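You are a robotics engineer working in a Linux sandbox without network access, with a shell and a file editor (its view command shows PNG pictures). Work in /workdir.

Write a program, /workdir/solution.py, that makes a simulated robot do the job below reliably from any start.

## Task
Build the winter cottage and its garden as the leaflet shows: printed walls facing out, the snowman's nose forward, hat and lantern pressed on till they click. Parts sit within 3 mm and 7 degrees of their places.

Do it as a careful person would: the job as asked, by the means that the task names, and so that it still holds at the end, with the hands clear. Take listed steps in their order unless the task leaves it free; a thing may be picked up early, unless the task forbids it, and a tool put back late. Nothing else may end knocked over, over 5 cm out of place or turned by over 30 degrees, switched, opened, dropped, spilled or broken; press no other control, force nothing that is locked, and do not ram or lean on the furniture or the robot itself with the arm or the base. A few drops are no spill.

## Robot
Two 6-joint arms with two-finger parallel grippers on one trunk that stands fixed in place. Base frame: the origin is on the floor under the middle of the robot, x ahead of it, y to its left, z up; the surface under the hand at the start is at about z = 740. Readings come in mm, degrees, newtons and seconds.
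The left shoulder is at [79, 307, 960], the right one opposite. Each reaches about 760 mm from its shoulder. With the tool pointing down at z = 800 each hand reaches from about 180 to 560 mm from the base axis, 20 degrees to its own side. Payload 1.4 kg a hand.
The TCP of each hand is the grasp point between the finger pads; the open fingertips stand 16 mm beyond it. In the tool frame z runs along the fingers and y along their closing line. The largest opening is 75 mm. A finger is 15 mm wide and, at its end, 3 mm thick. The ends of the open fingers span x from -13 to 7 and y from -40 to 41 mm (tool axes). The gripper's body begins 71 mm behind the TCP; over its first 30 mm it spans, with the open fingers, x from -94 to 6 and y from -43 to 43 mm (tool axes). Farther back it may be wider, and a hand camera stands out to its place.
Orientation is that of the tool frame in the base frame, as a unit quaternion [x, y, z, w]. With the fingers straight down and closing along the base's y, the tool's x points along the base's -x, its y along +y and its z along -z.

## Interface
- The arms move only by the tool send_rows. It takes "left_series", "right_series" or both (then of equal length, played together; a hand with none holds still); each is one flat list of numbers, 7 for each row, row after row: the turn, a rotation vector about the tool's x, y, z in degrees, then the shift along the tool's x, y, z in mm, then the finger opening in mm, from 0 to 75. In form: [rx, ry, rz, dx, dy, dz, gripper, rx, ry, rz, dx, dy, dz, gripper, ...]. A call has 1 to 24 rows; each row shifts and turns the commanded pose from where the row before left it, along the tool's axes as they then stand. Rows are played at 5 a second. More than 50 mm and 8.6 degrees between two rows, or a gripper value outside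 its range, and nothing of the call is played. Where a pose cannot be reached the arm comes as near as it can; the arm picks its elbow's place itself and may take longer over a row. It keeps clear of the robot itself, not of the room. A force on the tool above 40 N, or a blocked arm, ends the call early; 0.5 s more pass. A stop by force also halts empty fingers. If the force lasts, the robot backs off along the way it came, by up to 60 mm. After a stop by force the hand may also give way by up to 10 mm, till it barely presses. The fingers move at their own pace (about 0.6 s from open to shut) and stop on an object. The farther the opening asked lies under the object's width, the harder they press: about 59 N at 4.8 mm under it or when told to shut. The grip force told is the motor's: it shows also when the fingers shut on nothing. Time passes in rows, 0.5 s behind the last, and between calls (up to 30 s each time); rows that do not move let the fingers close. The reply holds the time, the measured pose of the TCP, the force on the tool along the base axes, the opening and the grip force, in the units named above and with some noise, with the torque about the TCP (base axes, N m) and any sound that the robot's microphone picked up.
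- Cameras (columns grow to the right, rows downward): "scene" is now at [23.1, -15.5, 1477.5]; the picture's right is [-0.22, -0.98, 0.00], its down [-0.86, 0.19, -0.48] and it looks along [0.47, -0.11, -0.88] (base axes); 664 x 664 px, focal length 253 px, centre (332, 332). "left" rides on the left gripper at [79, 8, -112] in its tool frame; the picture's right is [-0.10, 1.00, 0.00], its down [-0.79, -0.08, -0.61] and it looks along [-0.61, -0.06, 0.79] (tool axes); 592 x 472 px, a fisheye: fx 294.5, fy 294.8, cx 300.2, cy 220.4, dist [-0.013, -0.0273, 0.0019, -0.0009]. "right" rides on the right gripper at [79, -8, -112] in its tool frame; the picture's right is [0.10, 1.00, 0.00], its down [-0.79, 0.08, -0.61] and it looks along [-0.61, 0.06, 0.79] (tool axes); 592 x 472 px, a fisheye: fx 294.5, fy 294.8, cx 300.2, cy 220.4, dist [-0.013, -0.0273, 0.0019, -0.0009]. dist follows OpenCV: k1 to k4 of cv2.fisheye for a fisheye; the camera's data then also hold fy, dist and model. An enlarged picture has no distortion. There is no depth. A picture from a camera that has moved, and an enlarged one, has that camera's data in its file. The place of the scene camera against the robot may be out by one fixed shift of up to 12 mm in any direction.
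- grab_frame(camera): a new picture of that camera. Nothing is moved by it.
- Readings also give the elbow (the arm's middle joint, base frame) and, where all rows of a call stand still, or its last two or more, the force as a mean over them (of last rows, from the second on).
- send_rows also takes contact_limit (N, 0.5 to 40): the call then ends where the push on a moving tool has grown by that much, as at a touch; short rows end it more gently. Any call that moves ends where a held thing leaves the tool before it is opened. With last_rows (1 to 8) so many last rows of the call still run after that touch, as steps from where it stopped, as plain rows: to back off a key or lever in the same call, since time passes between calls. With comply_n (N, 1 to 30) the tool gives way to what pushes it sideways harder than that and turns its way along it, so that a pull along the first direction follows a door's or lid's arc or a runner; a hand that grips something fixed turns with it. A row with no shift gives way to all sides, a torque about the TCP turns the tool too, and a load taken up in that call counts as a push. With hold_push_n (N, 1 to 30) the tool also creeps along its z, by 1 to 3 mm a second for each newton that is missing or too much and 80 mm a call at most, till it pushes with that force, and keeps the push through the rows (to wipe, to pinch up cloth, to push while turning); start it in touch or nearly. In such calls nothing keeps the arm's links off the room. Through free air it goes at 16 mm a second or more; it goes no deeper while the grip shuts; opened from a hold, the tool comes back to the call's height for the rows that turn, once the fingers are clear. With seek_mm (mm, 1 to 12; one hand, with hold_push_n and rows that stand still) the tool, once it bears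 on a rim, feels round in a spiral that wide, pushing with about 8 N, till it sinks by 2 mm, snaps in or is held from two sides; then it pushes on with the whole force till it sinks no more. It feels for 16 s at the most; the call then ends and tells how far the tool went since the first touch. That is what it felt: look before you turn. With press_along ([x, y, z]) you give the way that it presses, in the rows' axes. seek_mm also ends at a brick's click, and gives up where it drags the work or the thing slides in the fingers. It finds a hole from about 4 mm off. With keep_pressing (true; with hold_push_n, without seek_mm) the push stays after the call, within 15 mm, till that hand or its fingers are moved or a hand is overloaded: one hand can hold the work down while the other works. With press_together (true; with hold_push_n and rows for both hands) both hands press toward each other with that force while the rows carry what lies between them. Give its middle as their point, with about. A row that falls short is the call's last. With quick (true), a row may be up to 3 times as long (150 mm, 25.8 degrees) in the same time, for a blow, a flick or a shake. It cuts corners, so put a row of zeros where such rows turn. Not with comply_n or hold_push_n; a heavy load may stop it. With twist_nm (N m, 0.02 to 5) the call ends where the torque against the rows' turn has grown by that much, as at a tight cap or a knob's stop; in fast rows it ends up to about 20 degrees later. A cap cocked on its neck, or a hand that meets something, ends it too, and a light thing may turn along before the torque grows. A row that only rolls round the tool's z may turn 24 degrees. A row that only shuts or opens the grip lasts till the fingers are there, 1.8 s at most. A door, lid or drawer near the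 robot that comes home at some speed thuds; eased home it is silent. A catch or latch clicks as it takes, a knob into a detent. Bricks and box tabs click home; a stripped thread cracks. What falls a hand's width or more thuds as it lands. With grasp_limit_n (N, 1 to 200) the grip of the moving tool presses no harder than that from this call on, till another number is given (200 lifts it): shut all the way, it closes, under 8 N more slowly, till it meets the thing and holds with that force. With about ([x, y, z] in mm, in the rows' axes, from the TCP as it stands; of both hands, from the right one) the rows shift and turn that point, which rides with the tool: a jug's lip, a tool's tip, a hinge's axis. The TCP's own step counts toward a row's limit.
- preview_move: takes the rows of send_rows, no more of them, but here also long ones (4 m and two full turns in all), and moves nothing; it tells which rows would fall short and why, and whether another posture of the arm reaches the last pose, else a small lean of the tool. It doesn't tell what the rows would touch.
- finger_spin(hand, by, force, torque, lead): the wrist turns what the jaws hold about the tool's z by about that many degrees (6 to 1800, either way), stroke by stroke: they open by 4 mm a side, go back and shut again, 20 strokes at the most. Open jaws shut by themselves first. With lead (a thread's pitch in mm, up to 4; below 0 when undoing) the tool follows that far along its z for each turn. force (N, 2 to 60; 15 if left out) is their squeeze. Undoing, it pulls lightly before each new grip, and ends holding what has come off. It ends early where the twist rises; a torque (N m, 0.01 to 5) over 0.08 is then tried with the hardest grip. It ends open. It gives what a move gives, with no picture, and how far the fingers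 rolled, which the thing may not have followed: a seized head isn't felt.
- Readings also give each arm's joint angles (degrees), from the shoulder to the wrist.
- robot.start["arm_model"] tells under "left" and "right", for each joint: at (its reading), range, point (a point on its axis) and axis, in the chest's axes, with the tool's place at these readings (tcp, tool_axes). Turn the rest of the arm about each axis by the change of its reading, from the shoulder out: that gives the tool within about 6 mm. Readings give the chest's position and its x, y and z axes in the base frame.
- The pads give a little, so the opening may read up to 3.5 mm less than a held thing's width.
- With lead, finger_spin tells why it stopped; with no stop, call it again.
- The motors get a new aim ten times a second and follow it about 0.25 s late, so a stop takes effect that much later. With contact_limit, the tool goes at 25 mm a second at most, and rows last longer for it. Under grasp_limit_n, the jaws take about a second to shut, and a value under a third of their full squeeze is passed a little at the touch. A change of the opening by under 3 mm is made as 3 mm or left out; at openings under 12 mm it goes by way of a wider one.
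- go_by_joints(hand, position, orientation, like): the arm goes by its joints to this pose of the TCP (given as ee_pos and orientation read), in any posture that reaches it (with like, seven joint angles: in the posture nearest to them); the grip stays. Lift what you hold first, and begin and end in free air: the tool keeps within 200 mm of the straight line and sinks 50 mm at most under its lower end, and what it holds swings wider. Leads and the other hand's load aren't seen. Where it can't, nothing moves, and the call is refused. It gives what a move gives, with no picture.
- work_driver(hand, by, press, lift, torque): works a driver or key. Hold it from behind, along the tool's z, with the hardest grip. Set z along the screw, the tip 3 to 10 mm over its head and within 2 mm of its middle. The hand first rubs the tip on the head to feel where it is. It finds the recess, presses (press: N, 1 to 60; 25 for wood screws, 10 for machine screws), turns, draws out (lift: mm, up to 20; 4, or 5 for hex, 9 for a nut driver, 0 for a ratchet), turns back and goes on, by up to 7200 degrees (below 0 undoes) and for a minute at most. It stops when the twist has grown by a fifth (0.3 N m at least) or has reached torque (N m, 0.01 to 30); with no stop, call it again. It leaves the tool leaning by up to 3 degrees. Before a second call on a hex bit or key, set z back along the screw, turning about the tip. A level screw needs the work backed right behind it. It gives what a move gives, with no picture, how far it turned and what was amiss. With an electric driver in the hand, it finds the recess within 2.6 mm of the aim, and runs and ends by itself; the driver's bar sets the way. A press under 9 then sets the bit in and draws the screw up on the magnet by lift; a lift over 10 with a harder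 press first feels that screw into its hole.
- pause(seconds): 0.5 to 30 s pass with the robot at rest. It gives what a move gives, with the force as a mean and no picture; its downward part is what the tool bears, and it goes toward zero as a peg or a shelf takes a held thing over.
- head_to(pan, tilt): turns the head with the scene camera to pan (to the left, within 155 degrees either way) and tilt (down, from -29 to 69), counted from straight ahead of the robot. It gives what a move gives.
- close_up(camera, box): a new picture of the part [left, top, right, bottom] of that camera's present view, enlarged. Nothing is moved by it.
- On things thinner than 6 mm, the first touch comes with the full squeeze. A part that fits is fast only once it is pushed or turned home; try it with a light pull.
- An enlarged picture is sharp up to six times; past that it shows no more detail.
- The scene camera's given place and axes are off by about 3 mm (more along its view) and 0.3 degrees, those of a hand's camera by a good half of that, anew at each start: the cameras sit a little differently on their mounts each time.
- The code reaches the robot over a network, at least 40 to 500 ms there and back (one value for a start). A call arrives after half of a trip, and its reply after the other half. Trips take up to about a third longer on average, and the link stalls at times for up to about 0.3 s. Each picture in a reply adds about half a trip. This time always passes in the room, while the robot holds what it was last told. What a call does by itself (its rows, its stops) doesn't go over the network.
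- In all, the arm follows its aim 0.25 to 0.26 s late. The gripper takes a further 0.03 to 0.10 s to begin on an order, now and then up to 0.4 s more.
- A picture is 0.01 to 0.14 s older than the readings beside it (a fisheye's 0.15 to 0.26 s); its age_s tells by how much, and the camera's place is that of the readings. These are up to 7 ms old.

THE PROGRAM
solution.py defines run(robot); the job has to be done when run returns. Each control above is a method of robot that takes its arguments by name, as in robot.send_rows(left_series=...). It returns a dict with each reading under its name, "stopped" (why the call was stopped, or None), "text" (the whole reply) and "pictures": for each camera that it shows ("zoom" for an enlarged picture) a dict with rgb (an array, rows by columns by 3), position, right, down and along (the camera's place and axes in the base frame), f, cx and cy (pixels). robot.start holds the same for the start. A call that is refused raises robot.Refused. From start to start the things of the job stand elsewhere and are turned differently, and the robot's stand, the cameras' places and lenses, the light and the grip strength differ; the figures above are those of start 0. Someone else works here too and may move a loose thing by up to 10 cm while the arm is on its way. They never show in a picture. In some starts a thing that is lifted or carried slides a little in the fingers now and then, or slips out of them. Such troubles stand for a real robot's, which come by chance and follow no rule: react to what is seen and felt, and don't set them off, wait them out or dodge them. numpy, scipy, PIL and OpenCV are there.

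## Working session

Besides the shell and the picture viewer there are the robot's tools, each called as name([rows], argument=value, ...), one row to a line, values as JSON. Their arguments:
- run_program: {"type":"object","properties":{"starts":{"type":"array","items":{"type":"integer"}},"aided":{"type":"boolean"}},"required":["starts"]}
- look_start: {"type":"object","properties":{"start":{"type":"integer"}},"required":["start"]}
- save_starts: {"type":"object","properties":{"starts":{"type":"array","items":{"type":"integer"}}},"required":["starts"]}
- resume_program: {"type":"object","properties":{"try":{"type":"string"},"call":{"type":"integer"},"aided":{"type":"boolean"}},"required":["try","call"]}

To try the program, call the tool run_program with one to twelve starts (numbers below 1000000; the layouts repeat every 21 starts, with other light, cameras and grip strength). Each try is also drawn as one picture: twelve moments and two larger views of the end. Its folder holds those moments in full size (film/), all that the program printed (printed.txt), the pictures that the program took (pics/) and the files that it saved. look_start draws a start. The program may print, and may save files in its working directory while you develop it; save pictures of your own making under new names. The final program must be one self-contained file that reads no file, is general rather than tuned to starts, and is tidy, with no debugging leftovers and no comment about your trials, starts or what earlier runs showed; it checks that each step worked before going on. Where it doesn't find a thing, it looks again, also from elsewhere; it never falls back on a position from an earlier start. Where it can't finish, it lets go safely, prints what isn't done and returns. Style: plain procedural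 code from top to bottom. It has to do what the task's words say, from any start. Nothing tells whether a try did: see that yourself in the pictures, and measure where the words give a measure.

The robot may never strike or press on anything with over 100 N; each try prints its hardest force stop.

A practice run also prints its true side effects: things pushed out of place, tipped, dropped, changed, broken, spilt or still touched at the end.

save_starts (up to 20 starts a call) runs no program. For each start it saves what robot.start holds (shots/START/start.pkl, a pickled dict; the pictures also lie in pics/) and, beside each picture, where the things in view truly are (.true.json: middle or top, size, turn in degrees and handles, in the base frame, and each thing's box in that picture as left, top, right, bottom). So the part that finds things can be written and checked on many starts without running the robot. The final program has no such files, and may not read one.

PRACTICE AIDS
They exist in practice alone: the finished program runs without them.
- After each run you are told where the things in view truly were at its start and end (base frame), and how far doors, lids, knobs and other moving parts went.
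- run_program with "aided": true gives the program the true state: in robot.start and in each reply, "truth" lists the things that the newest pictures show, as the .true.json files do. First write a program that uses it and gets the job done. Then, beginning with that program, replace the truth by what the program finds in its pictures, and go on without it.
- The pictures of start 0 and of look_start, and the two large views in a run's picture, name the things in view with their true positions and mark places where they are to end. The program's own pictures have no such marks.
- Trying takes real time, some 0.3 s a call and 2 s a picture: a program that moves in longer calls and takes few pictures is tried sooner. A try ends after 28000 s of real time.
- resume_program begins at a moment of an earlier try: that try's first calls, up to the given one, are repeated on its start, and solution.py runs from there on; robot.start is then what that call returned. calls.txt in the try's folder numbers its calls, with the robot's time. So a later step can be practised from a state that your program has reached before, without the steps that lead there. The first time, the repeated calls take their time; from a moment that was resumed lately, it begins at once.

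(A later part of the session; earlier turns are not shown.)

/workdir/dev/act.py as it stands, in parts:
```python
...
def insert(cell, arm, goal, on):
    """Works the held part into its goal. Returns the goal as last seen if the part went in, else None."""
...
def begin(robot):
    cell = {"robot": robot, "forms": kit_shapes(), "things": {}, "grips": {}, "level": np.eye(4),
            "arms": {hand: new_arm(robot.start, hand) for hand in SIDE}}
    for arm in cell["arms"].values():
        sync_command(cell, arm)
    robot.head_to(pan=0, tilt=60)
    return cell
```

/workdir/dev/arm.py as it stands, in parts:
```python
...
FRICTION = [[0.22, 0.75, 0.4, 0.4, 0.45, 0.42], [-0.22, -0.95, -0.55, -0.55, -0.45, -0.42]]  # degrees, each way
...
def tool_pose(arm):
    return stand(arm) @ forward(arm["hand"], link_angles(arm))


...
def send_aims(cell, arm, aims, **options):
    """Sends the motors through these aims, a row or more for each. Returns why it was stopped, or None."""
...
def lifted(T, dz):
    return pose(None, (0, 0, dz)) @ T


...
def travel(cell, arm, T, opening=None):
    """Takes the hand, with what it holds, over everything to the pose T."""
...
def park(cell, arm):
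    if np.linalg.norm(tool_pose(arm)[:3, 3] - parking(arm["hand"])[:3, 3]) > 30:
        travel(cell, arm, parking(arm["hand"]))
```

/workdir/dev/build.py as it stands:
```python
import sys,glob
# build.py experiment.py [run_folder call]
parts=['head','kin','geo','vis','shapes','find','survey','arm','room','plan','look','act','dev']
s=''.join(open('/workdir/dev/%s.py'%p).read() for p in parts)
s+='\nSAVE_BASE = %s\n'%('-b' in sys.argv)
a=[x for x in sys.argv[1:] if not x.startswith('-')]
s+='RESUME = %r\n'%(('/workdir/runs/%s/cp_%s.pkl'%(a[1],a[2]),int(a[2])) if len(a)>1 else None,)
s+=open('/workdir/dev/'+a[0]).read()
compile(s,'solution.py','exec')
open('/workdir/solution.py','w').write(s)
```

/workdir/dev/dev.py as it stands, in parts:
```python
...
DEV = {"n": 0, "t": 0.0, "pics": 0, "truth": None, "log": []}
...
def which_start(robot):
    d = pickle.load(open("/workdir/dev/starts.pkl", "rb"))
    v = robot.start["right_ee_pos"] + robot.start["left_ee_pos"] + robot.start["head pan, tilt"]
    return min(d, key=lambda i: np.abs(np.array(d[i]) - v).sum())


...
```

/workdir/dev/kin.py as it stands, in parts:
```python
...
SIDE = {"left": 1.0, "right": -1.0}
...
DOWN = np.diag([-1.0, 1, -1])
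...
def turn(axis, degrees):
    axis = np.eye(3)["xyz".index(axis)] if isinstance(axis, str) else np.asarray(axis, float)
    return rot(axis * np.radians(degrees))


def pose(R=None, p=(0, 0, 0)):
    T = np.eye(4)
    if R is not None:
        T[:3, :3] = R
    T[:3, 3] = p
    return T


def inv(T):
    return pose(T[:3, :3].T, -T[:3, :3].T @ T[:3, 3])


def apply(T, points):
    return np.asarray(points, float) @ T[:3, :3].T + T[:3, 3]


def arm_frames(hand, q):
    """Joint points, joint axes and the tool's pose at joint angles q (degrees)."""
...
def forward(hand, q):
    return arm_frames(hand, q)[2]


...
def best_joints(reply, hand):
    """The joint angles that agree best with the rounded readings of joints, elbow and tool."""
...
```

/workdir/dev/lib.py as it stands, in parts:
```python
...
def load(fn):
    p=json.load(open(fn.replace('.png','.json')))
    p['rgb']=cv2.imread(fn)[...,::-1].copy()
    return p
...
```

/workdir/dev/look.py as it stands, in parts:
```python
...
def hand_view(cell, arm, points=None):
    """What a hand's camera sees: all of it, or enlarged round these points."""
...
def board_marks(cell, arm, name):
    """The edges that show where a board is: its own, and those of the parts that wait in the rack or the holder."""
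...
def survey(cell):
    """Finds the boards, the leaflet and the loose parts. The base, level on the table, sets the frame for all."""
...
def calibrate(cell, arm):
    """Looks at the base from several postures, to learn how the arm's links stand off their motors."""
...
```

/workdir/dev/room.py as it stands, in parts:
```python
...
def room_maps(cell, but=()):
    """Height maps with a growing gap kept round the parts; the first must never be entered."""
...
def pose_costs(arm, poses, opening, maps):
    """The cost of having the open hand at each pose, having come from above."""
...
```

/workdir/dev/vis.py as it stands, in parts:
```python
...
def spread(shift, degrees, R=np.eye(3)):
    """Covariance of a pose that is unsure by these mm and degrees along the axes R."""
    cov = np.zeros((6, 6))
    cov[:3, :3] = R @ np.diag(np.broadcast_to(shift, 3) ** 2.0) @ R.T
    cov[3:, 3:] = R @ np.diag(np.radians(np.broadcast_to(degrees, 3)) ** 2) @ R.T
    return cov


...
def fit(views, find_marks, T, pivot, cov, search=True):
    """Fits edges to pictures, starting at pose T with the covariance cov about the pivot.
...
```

```bash
cd /workdir/dev; python3 - <<'E'
from lib import *
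for h in ['right','left']:
  for j in [0,2,3,4]:
    for run in ['008_start13','008_start34','008_start55']:
        L=[(t,r,c) for t,r,c in pickle.load(open('/workdir/runs/%s/log.pkl'%run,'rb')) if t=='stair0.15']
        q=np.array([best_joints(r,h) for t,r,c in L])
        print(h[0],'J%d'%(j+1),' '.join('%3d'%round(100*v) for v in np.diff(q[:,j])))
L=[(t,r,c) for t,r,c in pickle.load(open('/workdir/runs/008_start13/log.pkl','rb')) if t=='stair0.15']
for t,r,c in L[16:28]: print(r['t'],r['right_joint angles'],r['right_ee_pos'],r['right_orientation'],r['right_torque'])
print(L[3][1]['text'])
E
```

```text
r J1   5  16  -5  13   1  27   4  20  15   6  32   4   7  40  12  15  22  -9   3 -22   4 -15  -4 -31  -4 -20   0 -26  -1  -9 -29 -21  -9 -16 -11
r J1   8   9  43   0  18  24  -2  17  21  24  11   6  33  21   8  22   1  -1   0  -3 -25  -3   6 -14  -3 -12 -39  -1 -18 -25  -2 -23 -27 -19  -4
r J1  12  -4  28  16  14  37   0  11  11  34  12  16  22   7   7  30   5  -3  -3 -13  -1 -22   3  -2 -24 -20 -16   0 -22 -13 -24   2 -36   0  -7
r J3   1  90   0  27  -2   2  59   4  -1  -2   7   1  41  26  23   2  -2   1   0  -1   1   0  -1  -1 -39  -3  -1 -23  -2 -37 -22  -1   0  -6   3
r J3  -2  22  13   6  37  -5   8  22  57  -5   6   0  25   4   4  17  51   1   0   0   1   0 -31   2  -5   2 -73  -2   1 -37   0 -33   4  -2  -5
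r J3  58   4  41  -4  -1  23   2  46  -5  45  -6  33   2  -1  43   1  -4   0   4  -2   0  10  -1   0 -27  -2   0   1 -72  -2  -3  -1 -25 -19   0
r J4   1 -68   0 -34   1   2 -52   1   1  -1 -20   0 -40 -25 -19   0   1   0   1  -2   1   0   0  -1  50   5  -1  48   1  40   8  -1  -1   5   1
r J4   1 -41  -6  -3 -54   4 -10 -19 -57   5  -3   2 -35  -4  -1 -11 -38   0  -1  13   0   0  38   1   8  -1  68  -1   3  30  -1  30  -5   5   0
r J4 -51   3 -31   0   0 -38   0 -42   7 -28  16 -55   1  -1 -49   2   5   1  -6   7   1 -11   0   1  44  18  -1   1  76  -1  17   0   6   7   9
r J5   1   1  -3   9  -1  51  -8  30  -2  21  39   2   8  30  10   2  38 -10   9 -19  12 -22   2 -10  -2   0   0 -22   0 -10 -17 -19 -21  -1 -19
r J5   0   1  39 -10  10  39  -9   8   4  49  -1   1  49  21   1  39 -10   0   0   1 -13   1   8  -8   1   1 -40   0   0 -32   1  -9 -61   1   1
r J5   9  -8  21  -2   2  58   0   3   0  49  10   1  38   2   7  50  -8   8  -9   2   0 -19   9   1 -23   1   2   0 -18  -4 -28   9 -62 -19   2
l J1  -3  35  12  24  10  23   7  22  12   1  25  20  26   2   0  40  15  -5   0 -23   2 -11  -5 -34 -18   1 -19 -12 -16 -12 -29  -8 -19  -8   0
l J1   1   0  47   0   0  46   4  30   4  10   7  26  25  15  15  17   1  14 -12  -8 -13   0 -13 -12 -21 -30  -5 -29   0  -2 -48   2  -8 -21 -35
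l J1   8  13  11   2  22   6  31   0  32   7  34   9   3  47   7  -1   9  -9   4 -11  -4 -10  -7 -29 -10 -13   0 -29  -7 -26  -7 -25  -7 -19 -11
l J3  21   1  -3  13   3  41  25   3   8   1   4  90  -1  22   0   1  49  -1  -1   1 -10   3  -6 -38   3 -10 -45   4  -9   1 -37  -5 -34  -2   0
l J3   1   0  -1  47   0   1   3  20  21   0   3  47   9  -2  41   0   1   0   0   0   1   0  -9  -1  -2 -22 -30   0   0  -5 -22  -1 -38   1 -12
l J3   4   1  68   0  -5  24  -1   0  10  -1  32  -5   4  49   2  38  36   1  -1  -4  -1   2  -5 -12 -51   2   1 -31   0 -41  -1  -4   0 -10   0
l J4 -24  -6   6 -38   1 -35 -17 -15  -3 -10  -3 -83   0 -39   0   1 -42   1  -1  -2  23  -7   4  29  -7  11  48  -6  26   1  34   6  31   1   0
l J4   0   0 -23 -60   0   3  -1 -21  -9  -8   2 -60 -23  -2 -28   0   0   1  -2   0   0   0  19   2  -1  36  31   1  -1   3  30   0  26   0  15
l J4  -5   1 -51   0   4 -29   0   2  -4   0 -27   6  -6 -32   5 -33 -41  -1   0   3   0   1  15  -3  36  -1   0  50  -1  38  -1  15  -1  33  -1
l J5  -8  48   9  32   0  18   2  38  -1   0  42   1  41  -1   0  30   8  -8   0 -12  13 -10  -2 -18  -1   9   0 -10 -31  -9 -31  -1 -16  -1   0
l J5  -1   0  51  10   0  38   3  50 -12  10  -9  11  48  12   8  31   0  28  -9  -1  -9   0   1   0 -23 -35   8 -40  10   0 -41   9  -1 -30 -47
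l J5   1  39  -5   3  39  -8  40   0  19   1  48 -10   9  51  11  -9  10   0  -2  -9   2   0  -1 -10 -10   1   6 -36  -1 -22   2 -42  -1 -27  -9
19.8 [21.2, 36.5, 0.0, 90.6, 36.4, 90.9, 34.5] [464.4, -119.5, 830.9] [0.116, 0.983, 0.06, 0.13] [0.07, 0.04, 0.03]
20.7 [21.4, 36.4, 0.0, 90.6, 36.4, 91.3, 34.1] [464.5, -119.1, 832.1] [0.111, 0.983, 0.058, 0.133] [0.08, 0.1, -0.01]
21.5 [21.3, 36.4, 0.0, 90.6, 36.4, 91.2, 34.2] [464.6, -119.4, 832.0] [0.112, 0.983, 0.058, 0.133] [0.04, 0.06, 0.01]
22.4 [21.3, 36.4, 0.0, 90.6, 36.4, 91.3, 34.2] [464.6, -119.4, 832.1] [0.112, 0.983, 0.058, 0.133] [0.05, 0.08, -0.01]
23.2 [21.1, 36.4, 0.0, 90.6, 36.4, 91.1, 34.1] [465.1, -120.5, 831.9] [0.114, 0.983, 0.059, 0.133] [-0.01, 0.01, -0.03]
24.0 [21.2, 36.4, 0.0, 90.6, 36.4, 91.2, 34.4] [465.1, -120.4, 831.9] [0.116, 0.983, 0.058, 0.133] [0.03, 0.03, 0.06]
24.9 [21.0, 36.4, 0.0, 90.6, 36.4, 91.0, 34.4] [465.3, -120.8, 831.9] [0.116, 0.983, 0.06, 0.132] [-0.02, -0.03, 0.0]
25.7 [21.0, 36.4, 0.0, 90.6, 36.4, 91.0, 34.3] [465.5, -121.2, 832.1] [0.116, 0.983, 0.06, 0.132] [-0.05, -0.02, -0.01]
26.6 [20.7, 36.4, 0.0, 90.6, 36.4, 90.9, 34.4] [466.5, -123.0, 832.4] [0.119, 0.982, 0.06, 0.132] [-0.07, -0.13, 0.05]
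27.4 [20.6, 36.4, 0.0, 90.2, 36.9, 90.9, 34.4] [466.7, -123.2, 833.6] [0.12, 0.982, 0.06, 0.131] [-0.05, -0.05, -0.02]
28.2 [20.4, 36.4, 0.0, 90.1, 36.9, 90.9, 34.7] [467.2, -124.5, 833.5] [0.123, 0.982, 0.059, 0.131] [-0.04, -0.09, 0.01]
29.1 [20.4, 36.4, 0.0, 90.1, 36.9, 90.9, 34.6] [467.3, -124.5, 833.6] [0.124, 0.982, 0.059, 0.131] [-0.06, -0.09, -0.01]
t: 8.9
left_ee_pos: [438.6, 168.2, 934.8]
left_orientation: [-0.089, 0.971, -0.092, 0.2]
left_contact_force: [-0.3, -0.5, 0.4]
left_torque: [-0.02, 0.11, -0.01]
left_width: 75.0
left_grip_force: 0.1
left_joint angles: [15.7, 14.3, 0.0, 100.3, 40.0, 88.5, 26.5]
left_elbow: [142.1, 276.8, 1216.1]
right_ee_pos: [469.8, -126.5, 833.3]
right_orientation: [0.144, 0.98, 0.071, 0.117]
right_contact_force: [0.7, -0.2, 1.3]
right_torque: [0.03, 0.06, 0.01]
right_width: 75.0
right_grip_force: 0.0
right_joint angles: [19.2, 37.4, 0.0, 88.7, 38.2, 89.0, 36.1]
right_elbow: [229.9, -240.9, 1169.8]
left joints allow a turn about the tool's z of: [150.0, -90.0]
right joints allow a turn about the tool's z of: [80.0, -160.0]
chest position: [-0.0, -0.0, 960.1]
chest axes: [[1.0, 0.0, 0.0], [0.0, 1.0, 0.0], [0.0, 0.0, 1.0]]
head pan, tilt: [-7.0, 66.8]
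```

```bash
cd /workdir/dev; cat > e9.py <<'E'
def experiment(robot):
    cell = begin(robot)
    survey(cell)
    rng = np.random.default_rng(which_start(robot))
    LOG = []
    base = cell["things"]["base"]["T"]
    F = np.array(FRICTION); mid = F.mean(0)
    for arm in cell["arms"].values():
        calibrate(cell, arm)
        hand = arm["hand"]
        for posture in range(2):
            while True:
                R = turn("z", rng.uniform(0, 360)) @ turn("y", -rng.uniform(0, 20) - 25 * posture) @ DOWN
                T = pose(R, apply(base, (rng.uniform(-80, 80), rng.uniform(-70, 60), 50)))
                if pose_costs(arm, lifted(T, -20)[None], 30, room_maps(cell))[0] < 4: break
            travel(cell, arm, T, 30)
            def go(tag, aims, look=False, target=None):
                send_aims(cell, arm, aims)
                e = {"tag": tag, "hand": hand, "posture": posture, "q": arm["q"], "aims": np.array(aims), "target": target, "errors": arm["errors"], "tcp": DEV["last"][hand + "_ee_pos"]}
                if look:
                    view = hand_view(cell, arm)
                    found = fit([view], board_marks(cell, arm, "base"), base, T[:3, 3], spread(2, 0.7))
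                    e.update(true=base @ inv(found["T"]) @ tool_pose(arm), share=found["share"])
                LOG.append(e)
            q0 = arm["q"].copy()
            go("centre", [arm["q"] + mid], True)
            def wiggle(tag, away, profile, look):
                on = away != 0
                target = np.where(on, q0 + rng.uniform(-0.2, 0.2, 6), arm["q"])
                back = np.where(on, np.where(away > 0, F[0], F[1]), mid)
                lead = np.where(on, np.where(away > 0, F[1], F[0]), mid)
                aims = [target + away + back] * 2 + [target + away * s + lead for s in profile] + [target + lead] * 1 + [target + mid]
                go(tag, aims, look, target)
            W = np.array([0, 0, 0, -1.2, 1.2, 1.2])
            for k, profile in enumerate(([0], [0.6, 0.2, 0], [0.8, 0.5, 0.25, 0.1, 0.03, 0])):
                for rep in range(5):
                    wiggle("W%d" % k, W, profile, k == 1)
            for rep in range(4):
                wiggle("V", np.array([0, -0.8, 0, 0, 0, 0]), [0.6, 0.2, 0], True)
            points, axes, _ = arm_frames(hand, q0)
            J = np.radians(np.cross(axes, T[:3, 3] - points)).T
            A = np.array([0.6, 0, 0.9, 0, 0, 1.2])
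            A[[1, 3, 4]] = np.linalg.solve(J[:, [1, 3, 4]], (0, 0, 9) - J @ A)
            for k, profile in enumerate(([0.5, 0], [0.8, 0.5, 0.25, 0.1, 0.03, 0])):
                for rep in range(5):
                    wiggle("A%d" % k, A, profile, k == 0)
            pickle.dump(LOG, open("log.pkl", "wb"))
        park(cell, arm)
E
python3 build.py e9.py
```

```text
(no output)
```

run_program(starts=[13,9,16,15])

```text
start 13: the program ran to its end; ended at 371 s after 221 calls; force stops 0; side effects: none; picture: runs/014_start13/film.png
truly, at the start (base frame, mm): snowy garden base middle [470.0, -60.0, 749.0], turned -90.0 degrees; door gable middle [518.0, 258.0, 800.0], turned -90.0 degrees; window gable middle [558.0, 258.0, 800.0], turned -90.0 degrees; side wall middle [438.0, 258.0, 780.0], turned -90.0 degrees; side wall middle [478.0, 258.0, 780.0], turned -90.0 degrees; picket fence middle [438.0, 154.0, 767.0], turned -90.0 degrees; picket fence middle [478.0, 154.0, 767.0], turned -90.0 degrees; picket fence middle [518.0, 154.0, 767.0], turned -90.0 degrees; picket fence middle [558.0, 154.0, 767.0], turned -90.0 degrees; cottage roof middle [301.0, 184.0, 778.0], turned -18.0 degrees; battery tea light middle [330.0, 13.0, 758.0], turned -85.0 degrees; green paper tree middle [594.0, -191.0, 788.0], turned 3.0 degrees; teal paper tree middle [693.0, -326.0, 779.0], turned 136.0 degrees; gold paper tree middle [320.0, -208.0, 770.0], turned 3.0 degrees; snowman body middle [712.0, -447.0, 772.0], turned -165.0 degrees; snowman head middle [358.0, -353.0, 749.0], turned 156.0 degrees
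truly, at the end (base frame, mm): snowy garden base middle [470.0, -60.0, 749.0], turned -90.0 degrees; door gable middle [518.0, 258.0, 800.0], turned -90.0 degrees; window gable middle [558.0, 258.0, 800.0], turned -90.0 degrees; side wall middle [438.0, 258.0, 780.0], turned -90.0 degrees; side wall middle [478.0, 258.0, 780.0], turned -90.0 degrees; picket fence middle [438.0, 154.0, 767.0], turned -90.0 degrees; picket fence middle [478.0, 154.0, 767.0], turned -90.0 degrees; picket fence middle [518.0, 154.0, 767.0], turned -90.0 degrees; picket fence middle [558.0, 154.0, 767.0], turned -90.0 degrees; cottage roof middle [301.0, 184.0, 778.0], turned -18.0 degrees; battery tea light middle [330.0, 13.0, 758.0], turned -85.0 degrees; green paper tree middle [594.0, -191.0, 788.0], turned 3.0 degrees; teal paper tree middle [693.0, -326.0, 779.0], turned 136.0 degrees; gold paper tree middle [320.0, -208.0, 770.0], turned 3.0 degrees; snowman body middle [712.0, -447.0, 772.0], turned -165.0 degrees; snowman head middle [358.0, -353.0, 749.0], turned 156.0 degrees
[14 25s] fit base               share 0.93 n 556 surprise 1.1 d [  0.7 -13.3  -1.8] [-1.   2.1  0.7]
[16 28s] fit base               share 0.97 n 498 surprise 0.8 d [1.4 0.7 4.2] [ 0.1 -0.4 -0.2]
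[18 34s] fit base               share 0.97 n 475 surprise 1.0 d [ 4.3  5.8 -1.5] [ 0.4 -0.1  0.4]
[21 41s] fit base               share 0.87 n 470 surprise 1.0 d [-2.9  0.5 -0. ] [-0.1  0.2 -0. ]
[24 49s] fit base               share 0.97 n 493 surprise 0.8 d [ 1.  -0.3  1. ] [-0.2  0.1  0.2]
[119 202s] fit base               share 0.82 n 562 surprise 1.0 d [ -1.2 -14.7  -4.4] [-1.7  0.2  1.6]
[121 207s] fit base               share 0.81 n 539 surprise 1.7 d [0.6 4.4 5.8] [ 0.2 -0.7  0.4]
[124 214s] fit base               share 0.79 n 539 surprise 1.3 d [ 1.3 -5.8 -0.9] [-0.1  0.3 -0.4]
[126 218s] fit base               share 0.74 n 595 surprise 1.0 d [-0.6 -0.9 -3.2] [-0.2  0.1  0. ]
[128 223s] fit base               share 0.93 n 509 surprise 0.9 d [ 0.6 -3.3 -0.9] [-0.4  0.  -0.1]

start 9: the program ran to its end; ended at 366 s after 222 calls; force stops 0; side effects: none; picture: runs/014_start9/film.png
truly, at the start (base frame, mm): snowy garden base middle [490.0, -67.0, 749.0], turned -89.0 degrees; door gable middle [517.0, 263.0, 800.0], turned -87.0 degrees; window gable middle [557.0, 265.0, 800.0], turned -87.0 degrees; side wall middle [437.0, 258.0, 780.0], turned -87.0 degrees; side wall middle [477.0, 260.0, 780.0], turned -87.0 degrees; picket fence middle [443.0, 154.0, 767.0], turned -87.0 degrees; picket fence middle [483.0, 157.0, 767.0], turned -87.0 degrees; picket fence middle [523.0, 159.0, 767.0], turned -87.0 degrees; picket fence middle [563.0, 161.0, 767.0], turned -87.0 degrees; cottage roof middle [312.0, 247.0, 778.0], turned 22.0 degrees; battery tea light middle [313.0, 55.0, 758.0], turned 103.0 degrees; green paper tree middle [347.0, -266.0, 788.0], turned 134.0 degrees; teal paper tree middle [342.0, -185.0, 779.0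], turned -93.0 degrees; gold paper tree middle [604.0, -296.0, 770.0], turned -110.0 degrees; snowman body middle [679.0, -373.0, 772.0], turned -16.0 degrees; snowman head middle [318.0, -42.0, 749.0], turned -162.0 degrees
truly, at the end (base frame, mm): snowy garden base middle [490.0, -67.0, 749.0], turned -89.0 degrees; door gable middle [517.0, 263.0, 800.0], turned -87.0 degrees; window gable middle [557.0, 265.0, 800.0], turned -87.0 degrees; side wall middle [437.0, 258.0, 780.0], turned -87.0 degrees; side wall middle [477.0, 260.0, 780.0], turned -87.0 degrees; picket fence middle [443.0, 154.0, 767.0], turned -87.0 degrees; picket fence middle [483.0, 157.0, 767.0], turned -87.0 degrees; picket fence middle [523.0, 159.0, 767.0], turned -87.0 degrees; picket fence middle [563.0, 161.0, 767.0], turned -87.0 degrees; cottage roof middle [312.0, 247.0, 778.0], turned 22.0 degrees; battery tea light middle [313.0, 55.0, 758.0], turned 103.0 degrees; green paper tree middle [347.0, -266.0, 788.0], turned 134.0 degrees; teal paper tree middle [342.0, -185.0, 779.0], turned -93.0 degrees; gold paper tree middle [604.0, -296.0, 770.0], turned -110.0 degrees; snowman body middle [679.0, -373.0, 772.0], turned -16.0 degrees; snowman head middle [318.0, -42.0, 749.0], turned -162.0 degrees
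[14 25s] fit base               share 0.80 n 536 surprise 1.1 d [ -0.8 -11.9  10. ] [-0.7 -3.  -1.7]
[16 30s] fit base               share 0.85 n 481 surprise 1.0 d [ 0.7 -1.2  0.5] [-0.6  0.1  0.4]
[19 38s] fit base               share 0.80 n 574 surprise 1.1 d [ 0.5  2.4 -2.7] [-0.2 -0.2  0.1]
[21 42s] fit base               share 0.96 n 538 surprise 0.8 d [ 0.6 -1.6  0.2] [-0.  -0.2  0. ]
[24 49s] fit base               share 0.93 n 476 surprise 0.8 d [ 1.5  0.9 -0.9] [ 0.1 -0.2  0.1]
[120 202s] fit base               share 0.98 n 576 surprise 1.2 d [-9.1 -1.1 -7.7] [-0.9  3.1  1.4]
[122 206s] fit base               share 0.95 n 514 surprise 1.1 d [ 1.6 -1.9  4.5] [-0.   0.4 -0.1]
[124 212s] fit base               share 0.98 n 566 surprise 3.8 d [-7.7 -3.9 -8.4] [-0.3  2.  -0.3]
[124 212s] fit base               share 0.97 n 565 surprise 3.4 d [-7.7 -3.9 -8.5] [-0.3  1.9 -0.4]
[126 215s] fit base               share 0.13 n 570 surprise 0.5 d [-1.7  0.5 -2.2] [-0.   0.2  0. ]
[126 215s] fit base               share 0.13 n 569 surprise 0.5 d [-4.1 -2.7 -1.2] [-0.   0.1  1. ]
[128 220s] fit base               share 0.98 n 544 surprise 2.0 d [-1.8  4.7 -4.2] [-0.1  0.2  0.6]

start 16: the program ran to its end; ended at 402 s after 225 calls; force stops 0; side effects: none; picture: runs/014_start16/film.png
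truly, at the start (base frame, mm): snowy garden base middle [438.0, 4.0, 749.0], turned -91.0 degrees; door gable middle [522.0, 303.0, 800.0], turned -91.0 degrees; window gable middle [562.0, 302.0, 800.0], turned -91.0 degrees; side wall middle [442.0, 305.0, 780.0], turned -91.0 degrees; side wall middle [482.0, 304.0, 780.0], turned -91.0 degrees; picket fence middle [440.0, 201.0, 767.0], turned -91.0 degrees; picket fence middle [480.0, 200.0, 767.0], turned -91.0 degrees; picket fence middle [520.0, 199.0, 767.0], turned -91.0 degrees; picket fence middle [560.0, 198.0, 767.0], turned -91.0 degrees; cottage roof middle [323.0, 234.0, 778.0], turned -118.0 degrees; battery tea light middle [285.0, -152.0, 758.0], turned -152.0 degrees; green paper tree middle [271.0, -224.0, 788.0], turned -51.0 degrees; teal paper tree middle [550.0, -265.0, 784.0], turned -90.0 degrees; gold paper tree middle [665.0, -260.0, 770.0], turned -63.0 degrees; snowman body middle [331.0, -225.0, 772.0], turned -135.0 degrees; snowman head middle [343.0, -317.0, 749.0], turned 57.0 degrees
truly, at the end (base frame, mm): snowy garden base middle [438.0, 4.0, 749.0], turned -91.0 degrees; door gable middle [522.0, 303.0, 800.0], turned -91.0 degrees; window gable middle [562.0, 302.0, 800.0], turned -91.0 degrees; side wall middle [442.0, 305.0, 780.0], turned -91.0 degrees; side wall middle [482.0, 304.0, 780.0], turned -91.0 degrees; picket fence middle [440.0, 201.0, 767.0], turned -91.0 degrees; picket fence middle [480.0, 200.0, 767.0], turned -91.0 degrees; picket fence middle [520.0, 199.0, 767.0], turned -91.0 degrees; picket fence middle [560.0, 198.0, 767.0], turned -91.0 degrees; cottage roof middle [323.0, 234.0, 778.0], turned -118.0 degrees; battery tea light middle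 [285.0, -152.0, 758.0], turned -152.0 degrees; green paper tree middle [271.0, -224.0, 788.0], turned -51.0 degrees; teal paper tree middle [550.0, -265.0, 784.0], turned -90.0 degrees; gold paper tree middle [665.0, -260.0, 770.0], turned -63.0 degrees; snowman body middle [331.0, -225.0, 772.0], turned -135.0 degrees; snowman head middle [343.0, -317.0, 749.0], turned 57.0 degrees
[14 26s] fit base               share 0.98 n 549 surprise 1.0 d [ -8.6 -15.7   8.5] [-2.4 -0.3 -0.1]
[16 30s] fit base               share 0.98 n 493 surprise 0.9 d [ 2.1 -2.6  1.8] [-0.1  0.3 -0.1]
[19 38s] fit base               share 0.95 n 549 surprise 1.5 d [-2.4  6.8 -2.8] [0.  0.2 0.1]
[21 42s] fit base               share 0.90 n 587 surprise 0.7 d [-0.7  0.8 -0.9] [ 0.2 -0.  -0. ]
[23 47s] fit base               share 0.98 n 586 surprise 0.7 d [-0.4 -2.6  0.4] [-0.4 -0.  -0.1]
[120 213s] fit base               share 0.96 n 522 surprise 2.2 d [ 5.9  5.4 19.3] [ 0.9 -5.  -2. ]
[122 218s] fit base               share 0.97 n 545 surprise 1.2 d [-5.9  5.2 -6.6] [ 0.7 -0.2  0. ]
[125 226s] fit base               share 0.92 n 586 surprise 1.3 d [-0.9 -3.7 -3.2] [ 0.1  0.4 -0.2]
[127 230s] fit base               share 0.98 n 489 surprise 0.7 d [-0.   2.5  0.9] [ 0.2 -0.   0.1]
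[131 244s] fit base               share 0.98 n 470 surprise 0.7 d [ 0.4 -1.5 -1.1] [-0.2  0.   0.1]

start 15: the program ran to its end; ended at 366 s after 225 calls; force stops 0; side effects: none; picture: runs/014_start15/film.png
truly, at the start (base frame, mm): snowy garden base middle [489.0, -45.0, 749.0], turned -92.0 degrees; door gable middle [511.0, 255.0, 800.0], turned -88.0 degrees; window gable middle [551.0, 256.0, 800.0], turned -88.0 degrees; side wall middle [431.0, 253.0, 780.0], turned -88.0 degrees; side wall middle [471.0, 254.0, 780.0], turned -88.0 degrees; picket fence middle [434.0, 149.0, 767.0], turned -88.0 degrees; picket fence middle [474.0, 150.0, 767.0], turned -88.0 degrees; picket fence middle [514.0, 151.0, 767.0], turned -88.0 degrees; picket fence middle [554.0, 152.0, 767.0], turned -88.0 degrees; cottage roof middle [332.0, 194.0, 778.0], turned -66.0 degrees; battery tea light middle [296.0, -11.0, 758.0], turned 107.0 degrees; green paper tree middle [346.0, -323.0, 788.0], turned 42.0 degrees; teal paper tree middle [360.0, -245.0, 779.0], turned -71.0 degrees; gold paper tree middle [563.0, -472.0, 770.0], turned 128.0 degrees; snowman body middle [675.0, -349.0, 772.0], turned 51.0 degrees; snowman head middle [267.0, 49.0, 749.0], turned 136.0 degrees
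truly, at the end (base frame, mm): snowy garden base middle [489.0, -45.0, 749.0], turned -92.0 degrees; door gable middle [511.0, 255.0, 800.0], turned -88.0 degrees; window gable middle [551.0, 256.0, 800.0], turned -88.0 degrees; side wall middle [431.0, 253.0, 780.0], turned -88.0 degrees; side wall middle [471.0, 254.0, 780.0], turned -88.0 degrees; picket fence middle [434.0, 149.0, 767.0], turned -88.0 degrees; picket fence middle [474.0, 150.0, 767.0], turned -88.0 degrees; picket fence middle [514.0, 151.0, 767.0], turned -88.0 degrees; picket fence middle [554.0, 152.0, 767.0], turned -88.0 degrees; cottage roof middle [332.0, 194.0, 778.0], turned -66.0 degrees; battery tea light middle [296.0, -11.0, 758.0], turned 107.0 degrees; green paper tree middle [346.0, -323.0, 788.0], turned 42.0 degrees; teal paper tree middle [360.0, -245.0, 779.0], turned -71.0 degrees; gold paper tree middle [563.0, -472.0, 770.0], turned 128.0 degrees; snowman body middle [675.0, -349.0, 772.0], turned 51.0 degrees; snowman head middle [267.0, 49.0, 749.0], turned 136.0 degrees
[14 26s] fit base               share 0.94 n 522 surprise 2.5 d [  4.  -13.3  22.4] [-1.8 -4.7  2.8]
[16 31s] fit base               share 0.93 n 514 surprise 1.1 d [-5.9 -4.7 -2.5] [-0.8 -0.2  0. ]
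[19 38s] fit base               share 0.97 n 504 surprise 1.3 d [ 3.6  0.7 -1.8] [-0.2  0.1  0.1]
[21 42s] fit base               share 0.97 n 526 surprise 1.6 d [-3.6 -1.3 -0.5] [-0.1 -0.  -0.2]
[24 52s] fit base               share 0.97 n 472 surprise 0.7 d [ 1.7  1.5 -0.5] [ 0.2 -0.1 -0. ]
[121 202s] fit base               share 0.93 n 537 surprise 0.6 d [-7.   2.1  2. ] [ 0.9  0.9 -1. ]
[123 206s] fit base               share 0.92 n 502 surprise 0.4 d [-0.8  0.6  1.7] [ 0.  -0.5  0.1]
[126 213s] fit base               share 0.89 n 571 surprise 1.0 d [-1.9 -2.5  0.6] [ 0.3  0.2 -0.3]
[128 218s] fit base               share 0.96 n 522 surprise 0.7 d [-0.5  3.   0.1] [ 0.2 -0.   0.1]
[131 227s] fit base               share 0.96 n 435 surprise 0.8 d [-0.7 -1.8 -1.6] [-0.1  0.1 -0. ]
```

```bash
cd /workdir/dev; cat > /tmp/a9.py <<'E'
import sys;sys.path.insert(0,'/workdir/dev')
from lib import *
R=[]
for s in (13,9,16,15):
    L=pickle.load(open('/workdir/runs/014_start%d/log.pkl'%s,'rb'))
    for k,e in enumerate(L): e['s']=s; e['prev']=L[k-1]['q']
    R+=L
for tag in ['W0','W1','W2','V','A0','A1']:
    sd=[];mean=[];tcp=[];tr=[]
    for s in (13,9,16,15):
      for h in SIDE:
        for p in (0,1):
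            E=[e for e in R if (e['tag'],e['s'],e['hand'],e['posture'])==(tag,s,h,p)]
            d=np.array([e['q']-e['target'] for e in E]);sd.append(d.var(0,ddof=1));mean.append(d.mean(0))
            x=np.array([np.array(e['tcp'])-forward(h,e['target'])[:3,3] for e in E]);tcp.append(x.var(0,ddof=1))
            if 'true' in E[0]:
                x=np.array([e['true'][:3,3]-np.array(e['tcp']) for e in E]);tr.append(x.var(0,ddof=1))
    print(tag,'sd',np.sqrt(np.mean(sd,0)),'mean',np.mean(mean,0),'sd of mean',np.std(mean,0),'\n   tcp rms',np.sqrt(np.mean(tcp,0)),'med',np.sqrt(np.median(tcp,0)),'true-read',np.sqrt(np.median(tr,0)) if tr else '',np.sqrt(np.mean(tr,0)) if tr else '')
for e in [e for e in R if e['s']==13 and e['hand']=='right' and e['posture']==1]:
    if e['target'] is not None: print(e['tag'],' '.join('%5.2f'%v for v in e['q']-e['target']),(np.array(e['tcp'])-forward('right',e['target'])[:3,3]).round(1),(e['true'][:3,3]-e['tcp']).round(1) if 'true' in e else '')
E
python3 /tmp/a9.py
```

```text
W0 sd [0.07 0.1  0.29 0.26 0.11 0.13] mean [-0.01 -0.    0.02 -0.18  0.02  0.03] sd of mean [0.03 0.02 0.19 0.25 0.12 0.09] 
   tcp rms [0.82 0.75 1.36] med [0.72 0.71 0.74] true-read  
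W1 sd [0.08 0.09 0.35 0.26 0.11 0.12] mean [-0.    0.03 -0.07 -0.16  0.12  0.06] sd of mean [0.04 0.08 0.48 0.35 0.17 0.13] 
   tcp rms [0.97 0.91 1.62] med [0.79 0.7  0.71] true-read [0.26 0.28 0.24] [0.32 0.37 0.46]
W2 sd [0.06 0.18 0.4  0.3  0.13 0.1 ] mean [-0.01  0.05 -0.   -0.13  0.12  0.05] sd of mean [0.06 0.17 0.44 0.31 0.15 0.11] 
   tcp rms [0.83 0.77 1.23] med [0.75 0.6  0.64] true-read  
V sd [0.06 0.32 0.79 0.39 0.06 0.06] mean [-0.    0.02 -0.18 -0.01  0.    0.  ] sd of mean [0.04 0.6  0.7  0.38 0.04 0.04] 
   tcp rms [0.96 0.73 1.99] med [0.58 0.37 1.14] true-read [0.29 0.27 0.17] [0.5  0.49 1.21]
A0 sd [0.07 0.26 0.33 0.22 0.11 0.12] mean [ 0.06 -0.26 -0.04 -0.07  0.1   0.05] sd of mean [0.13 0.39 0.52 0.33 0.16 0.11] 
   tcp rms [0.76 0.77 1.73] med [0.72 0.73 1.06] true-read [0.23 0.23 0.15] [0.39 0.44 0.78]
A1 sd [0.07 0.22 0.33 0.26 0.12 0.1 ] mean [ 0.06 -0.12 -0.04 -0.06  0.2   0.1 ] sd of mean [0.13 0.34 0.5  0.33 0.16 0.1 ] 
   tcp rms [0.79 0.82 2.02] med [0.47 0.58 0.73] true-read  
W0 -0.10  0.02 -0.02 -0.51 -0.26 -0.24 [1.8 1.  1. ] 
W0  0.07 -0.05  0.03 -0.67 -0.01 -0.14 [1.8 1.6 1.6] 
W0  0.05  0.01 -0.01 -0.46  0.24 -0.16 [1.7 0.5 1. ] 
W0 -0.00  0.00  0.01 -0.39  0.17 -0.21 [1.5 0.1 0.8] 
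W0 -0.17 -0.02  0.02 -0.90  0.30 -0.02 [ 3.8 -0.2  2.1] 
W1  0.11  0.04 -0.04 -0.57  0.20 -0.06 [1.8 1.4 1.1] [-5.8 11.3  1.9]
W1 -0.19  0.02 -0.02 -0.75  0.20 -0.14 [ 3.5 -0.3  1.5] [-6.4 12.1  1.8]
W1  0.12 -0.07  0.03 -0.57  0.12 -0.04 [1.5 1.6 1.6] [-6.1 11.5  1.4]
W1  0.05  0.03 -0.02 -0.08 -0.03 -0.16 [0.1 0.5 0. ] [-5.6 11.3  1.8]
W1 -0.05 -0.01 -0.02 -0.59  0.24  0.12 [2.4 0.4 1.5] [-5.8 11.3  1.6]
W2 -0.01 -0.00  0.04 -0.47 -0.05  0.02 [1.2 0.8 0.9] 
W2  0.11 -0.03  0.01 -0.46  0.25 -0.03 [1.4 1.  1.2] 
W2 -0.03  0.03 -0.00 -0.83  0.24  0.09 [2.9 0.9 1.7] 
W2 -0.06  0.03  0.04 -0.70  0.18  0.13 [2.3 0.5 1.1] 
W2  0.00  0.00 -0.02 -0.53  0.30  0.09 [2.1 0.5 1.2] 
V  0.19  0.46  0.01 -0.49  0.10 -0.00 [-0.2  1.2 -2.2] [-5.3 10.5  1.5]
V  0.02  0.47  0.02 -0.48 -0.00  0.00 [ 0.2  0.3 -2.4] [-5.1 10.6  1.6]
V  0.04  0.30  0.00 -0.40  0.02  0.09 [ 0.3  0.6 -1.2] [-5.4 10.8  1.6]
V  0.10  0.51  0.12 -0.69  0.10 -0.10 [ 0.   0.5 -2.7] [-5.9 10.8  1. ]
A0  0.24  0.52  0.30 -0.77  0.29 -0.09 [-1.   0.4 -3.5] [-6.4 12.3  1.7]
A0  0.21  0.54  0.17 -0.55  0.18  0.02 [-1.1  0.6 -3.5] [-6.2 12.4  1.6]
A0  0.27  0.61 -0.01 -0.85  0.22 -0.00 [ 0.5  2.  -2.4] [-6.3 12.1  1.6]
A0  0.29  0.46  0.29 -0.56  0.24 -0.03 [-1.8  0.5 -3.5] [-6.4 12.4  1.3]
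A0  0.27  0.29  0.31 -0.76  0.15  0.03 [-1.   1.3 -1.9] [-6.2 12.   1.5]
A1  0.17  0.52  0.13 -0.54  0.13 -0.09 [-0.7  0.5 -3.2] 
A1  0.34  0.53  0.34 -0.54  0.46 -0.05 [-2.1  0.  -4.2] 
A1  0.18  0.39  0.32 -0.74  0.30  0.10 [-0.8  0.2 -2.8] 
A1  0.39  0.55  0.31 -0.67  0.31  0.07 [-2.1  1.1 -4. ] 
A1  0.32  0.36  0.45 -0.88  0.47  0.06 [-1.3  0.4 -2.9] 
```

```bash
cd /workdir/dev; cat >> /tmp/a9.py <<'E'
print()
for s in (13,9,16,15):
  for h in SIDE:
    for p in (0,1):
        E=[e for e in R if (e['s'],e['hand'],e['posture'])==(s,h,p)]
        A=[e for e in E if e['tag'][0]=='A']
        away=A[-1]['aims'][0]-A[-1]['target']
        lag=np.array([e['aims'][-2]-e['q'] for e in A])
        print(s,h[0],E[0]['q'].round(),'J3 W:',' '.join('%d'%(100*(e['q']-e['prev'])[2]) for e in E[:20]))
        print('      away',np.sign(away).astype(int),'lag',np.median(lag,0),'sd',lag.std(0))
E
python3 /tmp/a9.py | tail -32
```

```text
13 l [ 49.  61.  49.  66. 108.  77.] J3 W: -7780 52 -1 30 19 73 35 62 28 61 18 53 9 34 53 107 76 116 38 -15
      away [ 1 -1  1  1  1  1] lag [-0.26  1.43 -1.33  0.07 -0.74 -0.5 ] sd [0.06 0.32 0.4  0.17 0.15 0.12]
13 l [ 34.  44.  91.  10.  69. -23.] J3 W: 4162 -1 2 13 0 23 -6 3 4 0 0 4 -5 8 -5 -3 -8 -4 0 -10
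      away [ 1 -1  1 -1  1  1] lag [-0.11  0.89 -0.59  0.35 -0.48 -0.57] sd [0.06 0.13 0.13 0.16 0.17 0.14]
13 r [40. 52. 68. 52. 99. 38.] J3 W: -2327 7 35 27 0 -1 10 0 2 21 1 5 11 0 7 2 -1 -8 -11 -1
      away [ 1 -1  1  1  1  1] lag [-0.41  0.76 -0.33 -0.06 -0.8  -0.41] sd [0.06 0.17 0.21 0.19 0.12 0.13]
13 r [ 33.  25. 127. -13.  95.   3.] J3 W: 5887 -2 3 0 1 1 -3 -2 2 -1 -2 3 1 0 3 -1 0 2 0 11
      away [ 1 -1  1 -1  1  1] lag [-0.49  0.23 -0.86  1.1  -0.71 -0.43] sd [0.07 0.1  0.12 0.12 0.11 0.06]
9 l [44. 68. 36. 67. 97. 52.] J3 W: -3751 -9 63 56 -99 -31 -180 -268 -192 -65 -148 -271 -151 -212 -109 72 62 -532 22 -132
      away [ 1 -1  1  1  1  1] lag [-0.22  0.6   0.17 -0.74 -0.82 -0.47] sd [0.09 0.47 0.56 0.28 0.18 0.08]
9 l [ 44.  64.  46.  49.  65. -54.] J3 W: 954 -44 -41 -62 -29 1 -30 8 -69 -42 -156 -78 -28 -29 -62 -31 -88 -22 -173 -194
      away [ 1 -1  1 -1  1  1] lag [-0.31  0.52  0.62 -0.18 -0.77 -0.39] sd [0.08 0.23 0.41 0.32 0.08 0.08]
9 r [ 32.  51.  71.  51.  76. -51.] J3 W: 2425 -37 13 -2 0 3 -23 -17 19 7 0 3 -21 -4 7 -12 -7 29 -14 -4
      away [ 1 -1  1 -1  1  1] lag [-0.28  1.2  -0.64  0.1  -0.56 -0.39] sd [0.07 0.11 0.29 0.33 0.12 0.11]
9 r [ 31.  50.  73.  64. 114.  94.] J3 W: 167 -13 -18 1 -1 17 -9 -5 11 36 30 36 52 21 -2 21 12 16 13 16
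      away [ 1 -1  1  1  1  1] lag [-0.14  1.01 -0.52 -0.59 -0.55 -0.43] sd [0.09 0.21 0.24 0.12 0.08 0.1 ]
16 l [ 32.  47.  76.  44. 100.  47.] J3 W: -2590 0 -23 -14 -8 -2 1 -3 -2 -14 -9 0 5 48 39 36 5 5 25 0
      away [ 1 -1  1 -1  1  1] lag [-0.28  1.17 -1.03  0.7  -0.55 -0.49] sd [0.04 0.13 0.15 0.19 0.12 0.1 ]
16 l [ 36.  48.  74.  55. 115.  88.] J3 W: -352 81 31 38 49 10 31 51 18 56 42 78 55 92 49 72 63 90 16 37
      away [ 1 -1  1 -1  1  1] lag [-0.26  1.33 -1.09  0.69 -0.27 -0.52] sd [0.04 0.19 0.21 0.19 0.06 0.12]
16 r [ 35.  53.  63.  55. 106.  78.] J3 W: -1229 0 0 0 -30 38 25 -3 -27 -41 -27 -20 18 23 19 1 47 35 35 38
      away [ 1 -1  1 -1  1  1] lag [-0.43  1.33 -0.83  0.39 -0.69 -0.63] sd [0.07 0.16 0.18 0.18 0.1  0.13]
16 r [ 45.  33. 102.  18.  76. -33.] J3 W: 3847 6 -1 0 3 0 10 6 0 -5 11 -1 14 2 2 13 5 20 21 -1
      away [ 1 -1  1 -1  1  1] lag [-0.56  1.11 -0.75  0.62 -0.73 -0.78] sd [0.06 0.15 0.17 0.12 0.09 0.07]
15 l [ 43.  49.  71.  48.  77. -64.] J3 W: -2233 2 -64 -44 -31 -20 -17 37 27 -36 -2 1 16 9 11 26 4 -33 -34 37
      away [ 1 -1  1 -1  1  1] lag [-0.2   1.   -0.42  0.32 -0.58 -0.4 ] sd [0.07 0.22 0.28 0.26 0.11 0.14]
15 l [ 40.  70.  39.  35.  77. -20.] J3 W: -3141 -78 -18 -43 50 60 49 -102 -16 70 117 -8 -17 -73 30 -139 -80 -339 -222 -153
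      away [ 1 -1  1 -1  1  1] lag [-0.12  0.51  0.6  -0.13 -0.35 -0.53] sd [0.06 0.47 0.51 0.34 0.18 0.12]
15 r [ 33.  51.  69.  49. 103.  49.] J3 W: 3124 -11 32 20 6 23 18 1 7 -1 33 41 -9 -12 13 32 45 -2 -10 0
      away [ 1 -1  1 -1  1  1] lag [-0.15  1.07 -0.71  0.41 -0.49 -0.43] sd [0.09 0.31 0.47 0.24 0.08 0.11]
15 r [ 46.  41.  94.  18. 115.  41.] J3 W: 2486 -1 16 36 0 19 0 5 0 -7 7 -4 8 -2 1 -7 0 -24 -16 14
      away [ 1 -1  1 -1  1  1] lag [-0.31  0.75 -0.37  0.38 -0.38 -0.58] sd [0.07 0.12 0.15 0.16 0.1  0.1 ]
```

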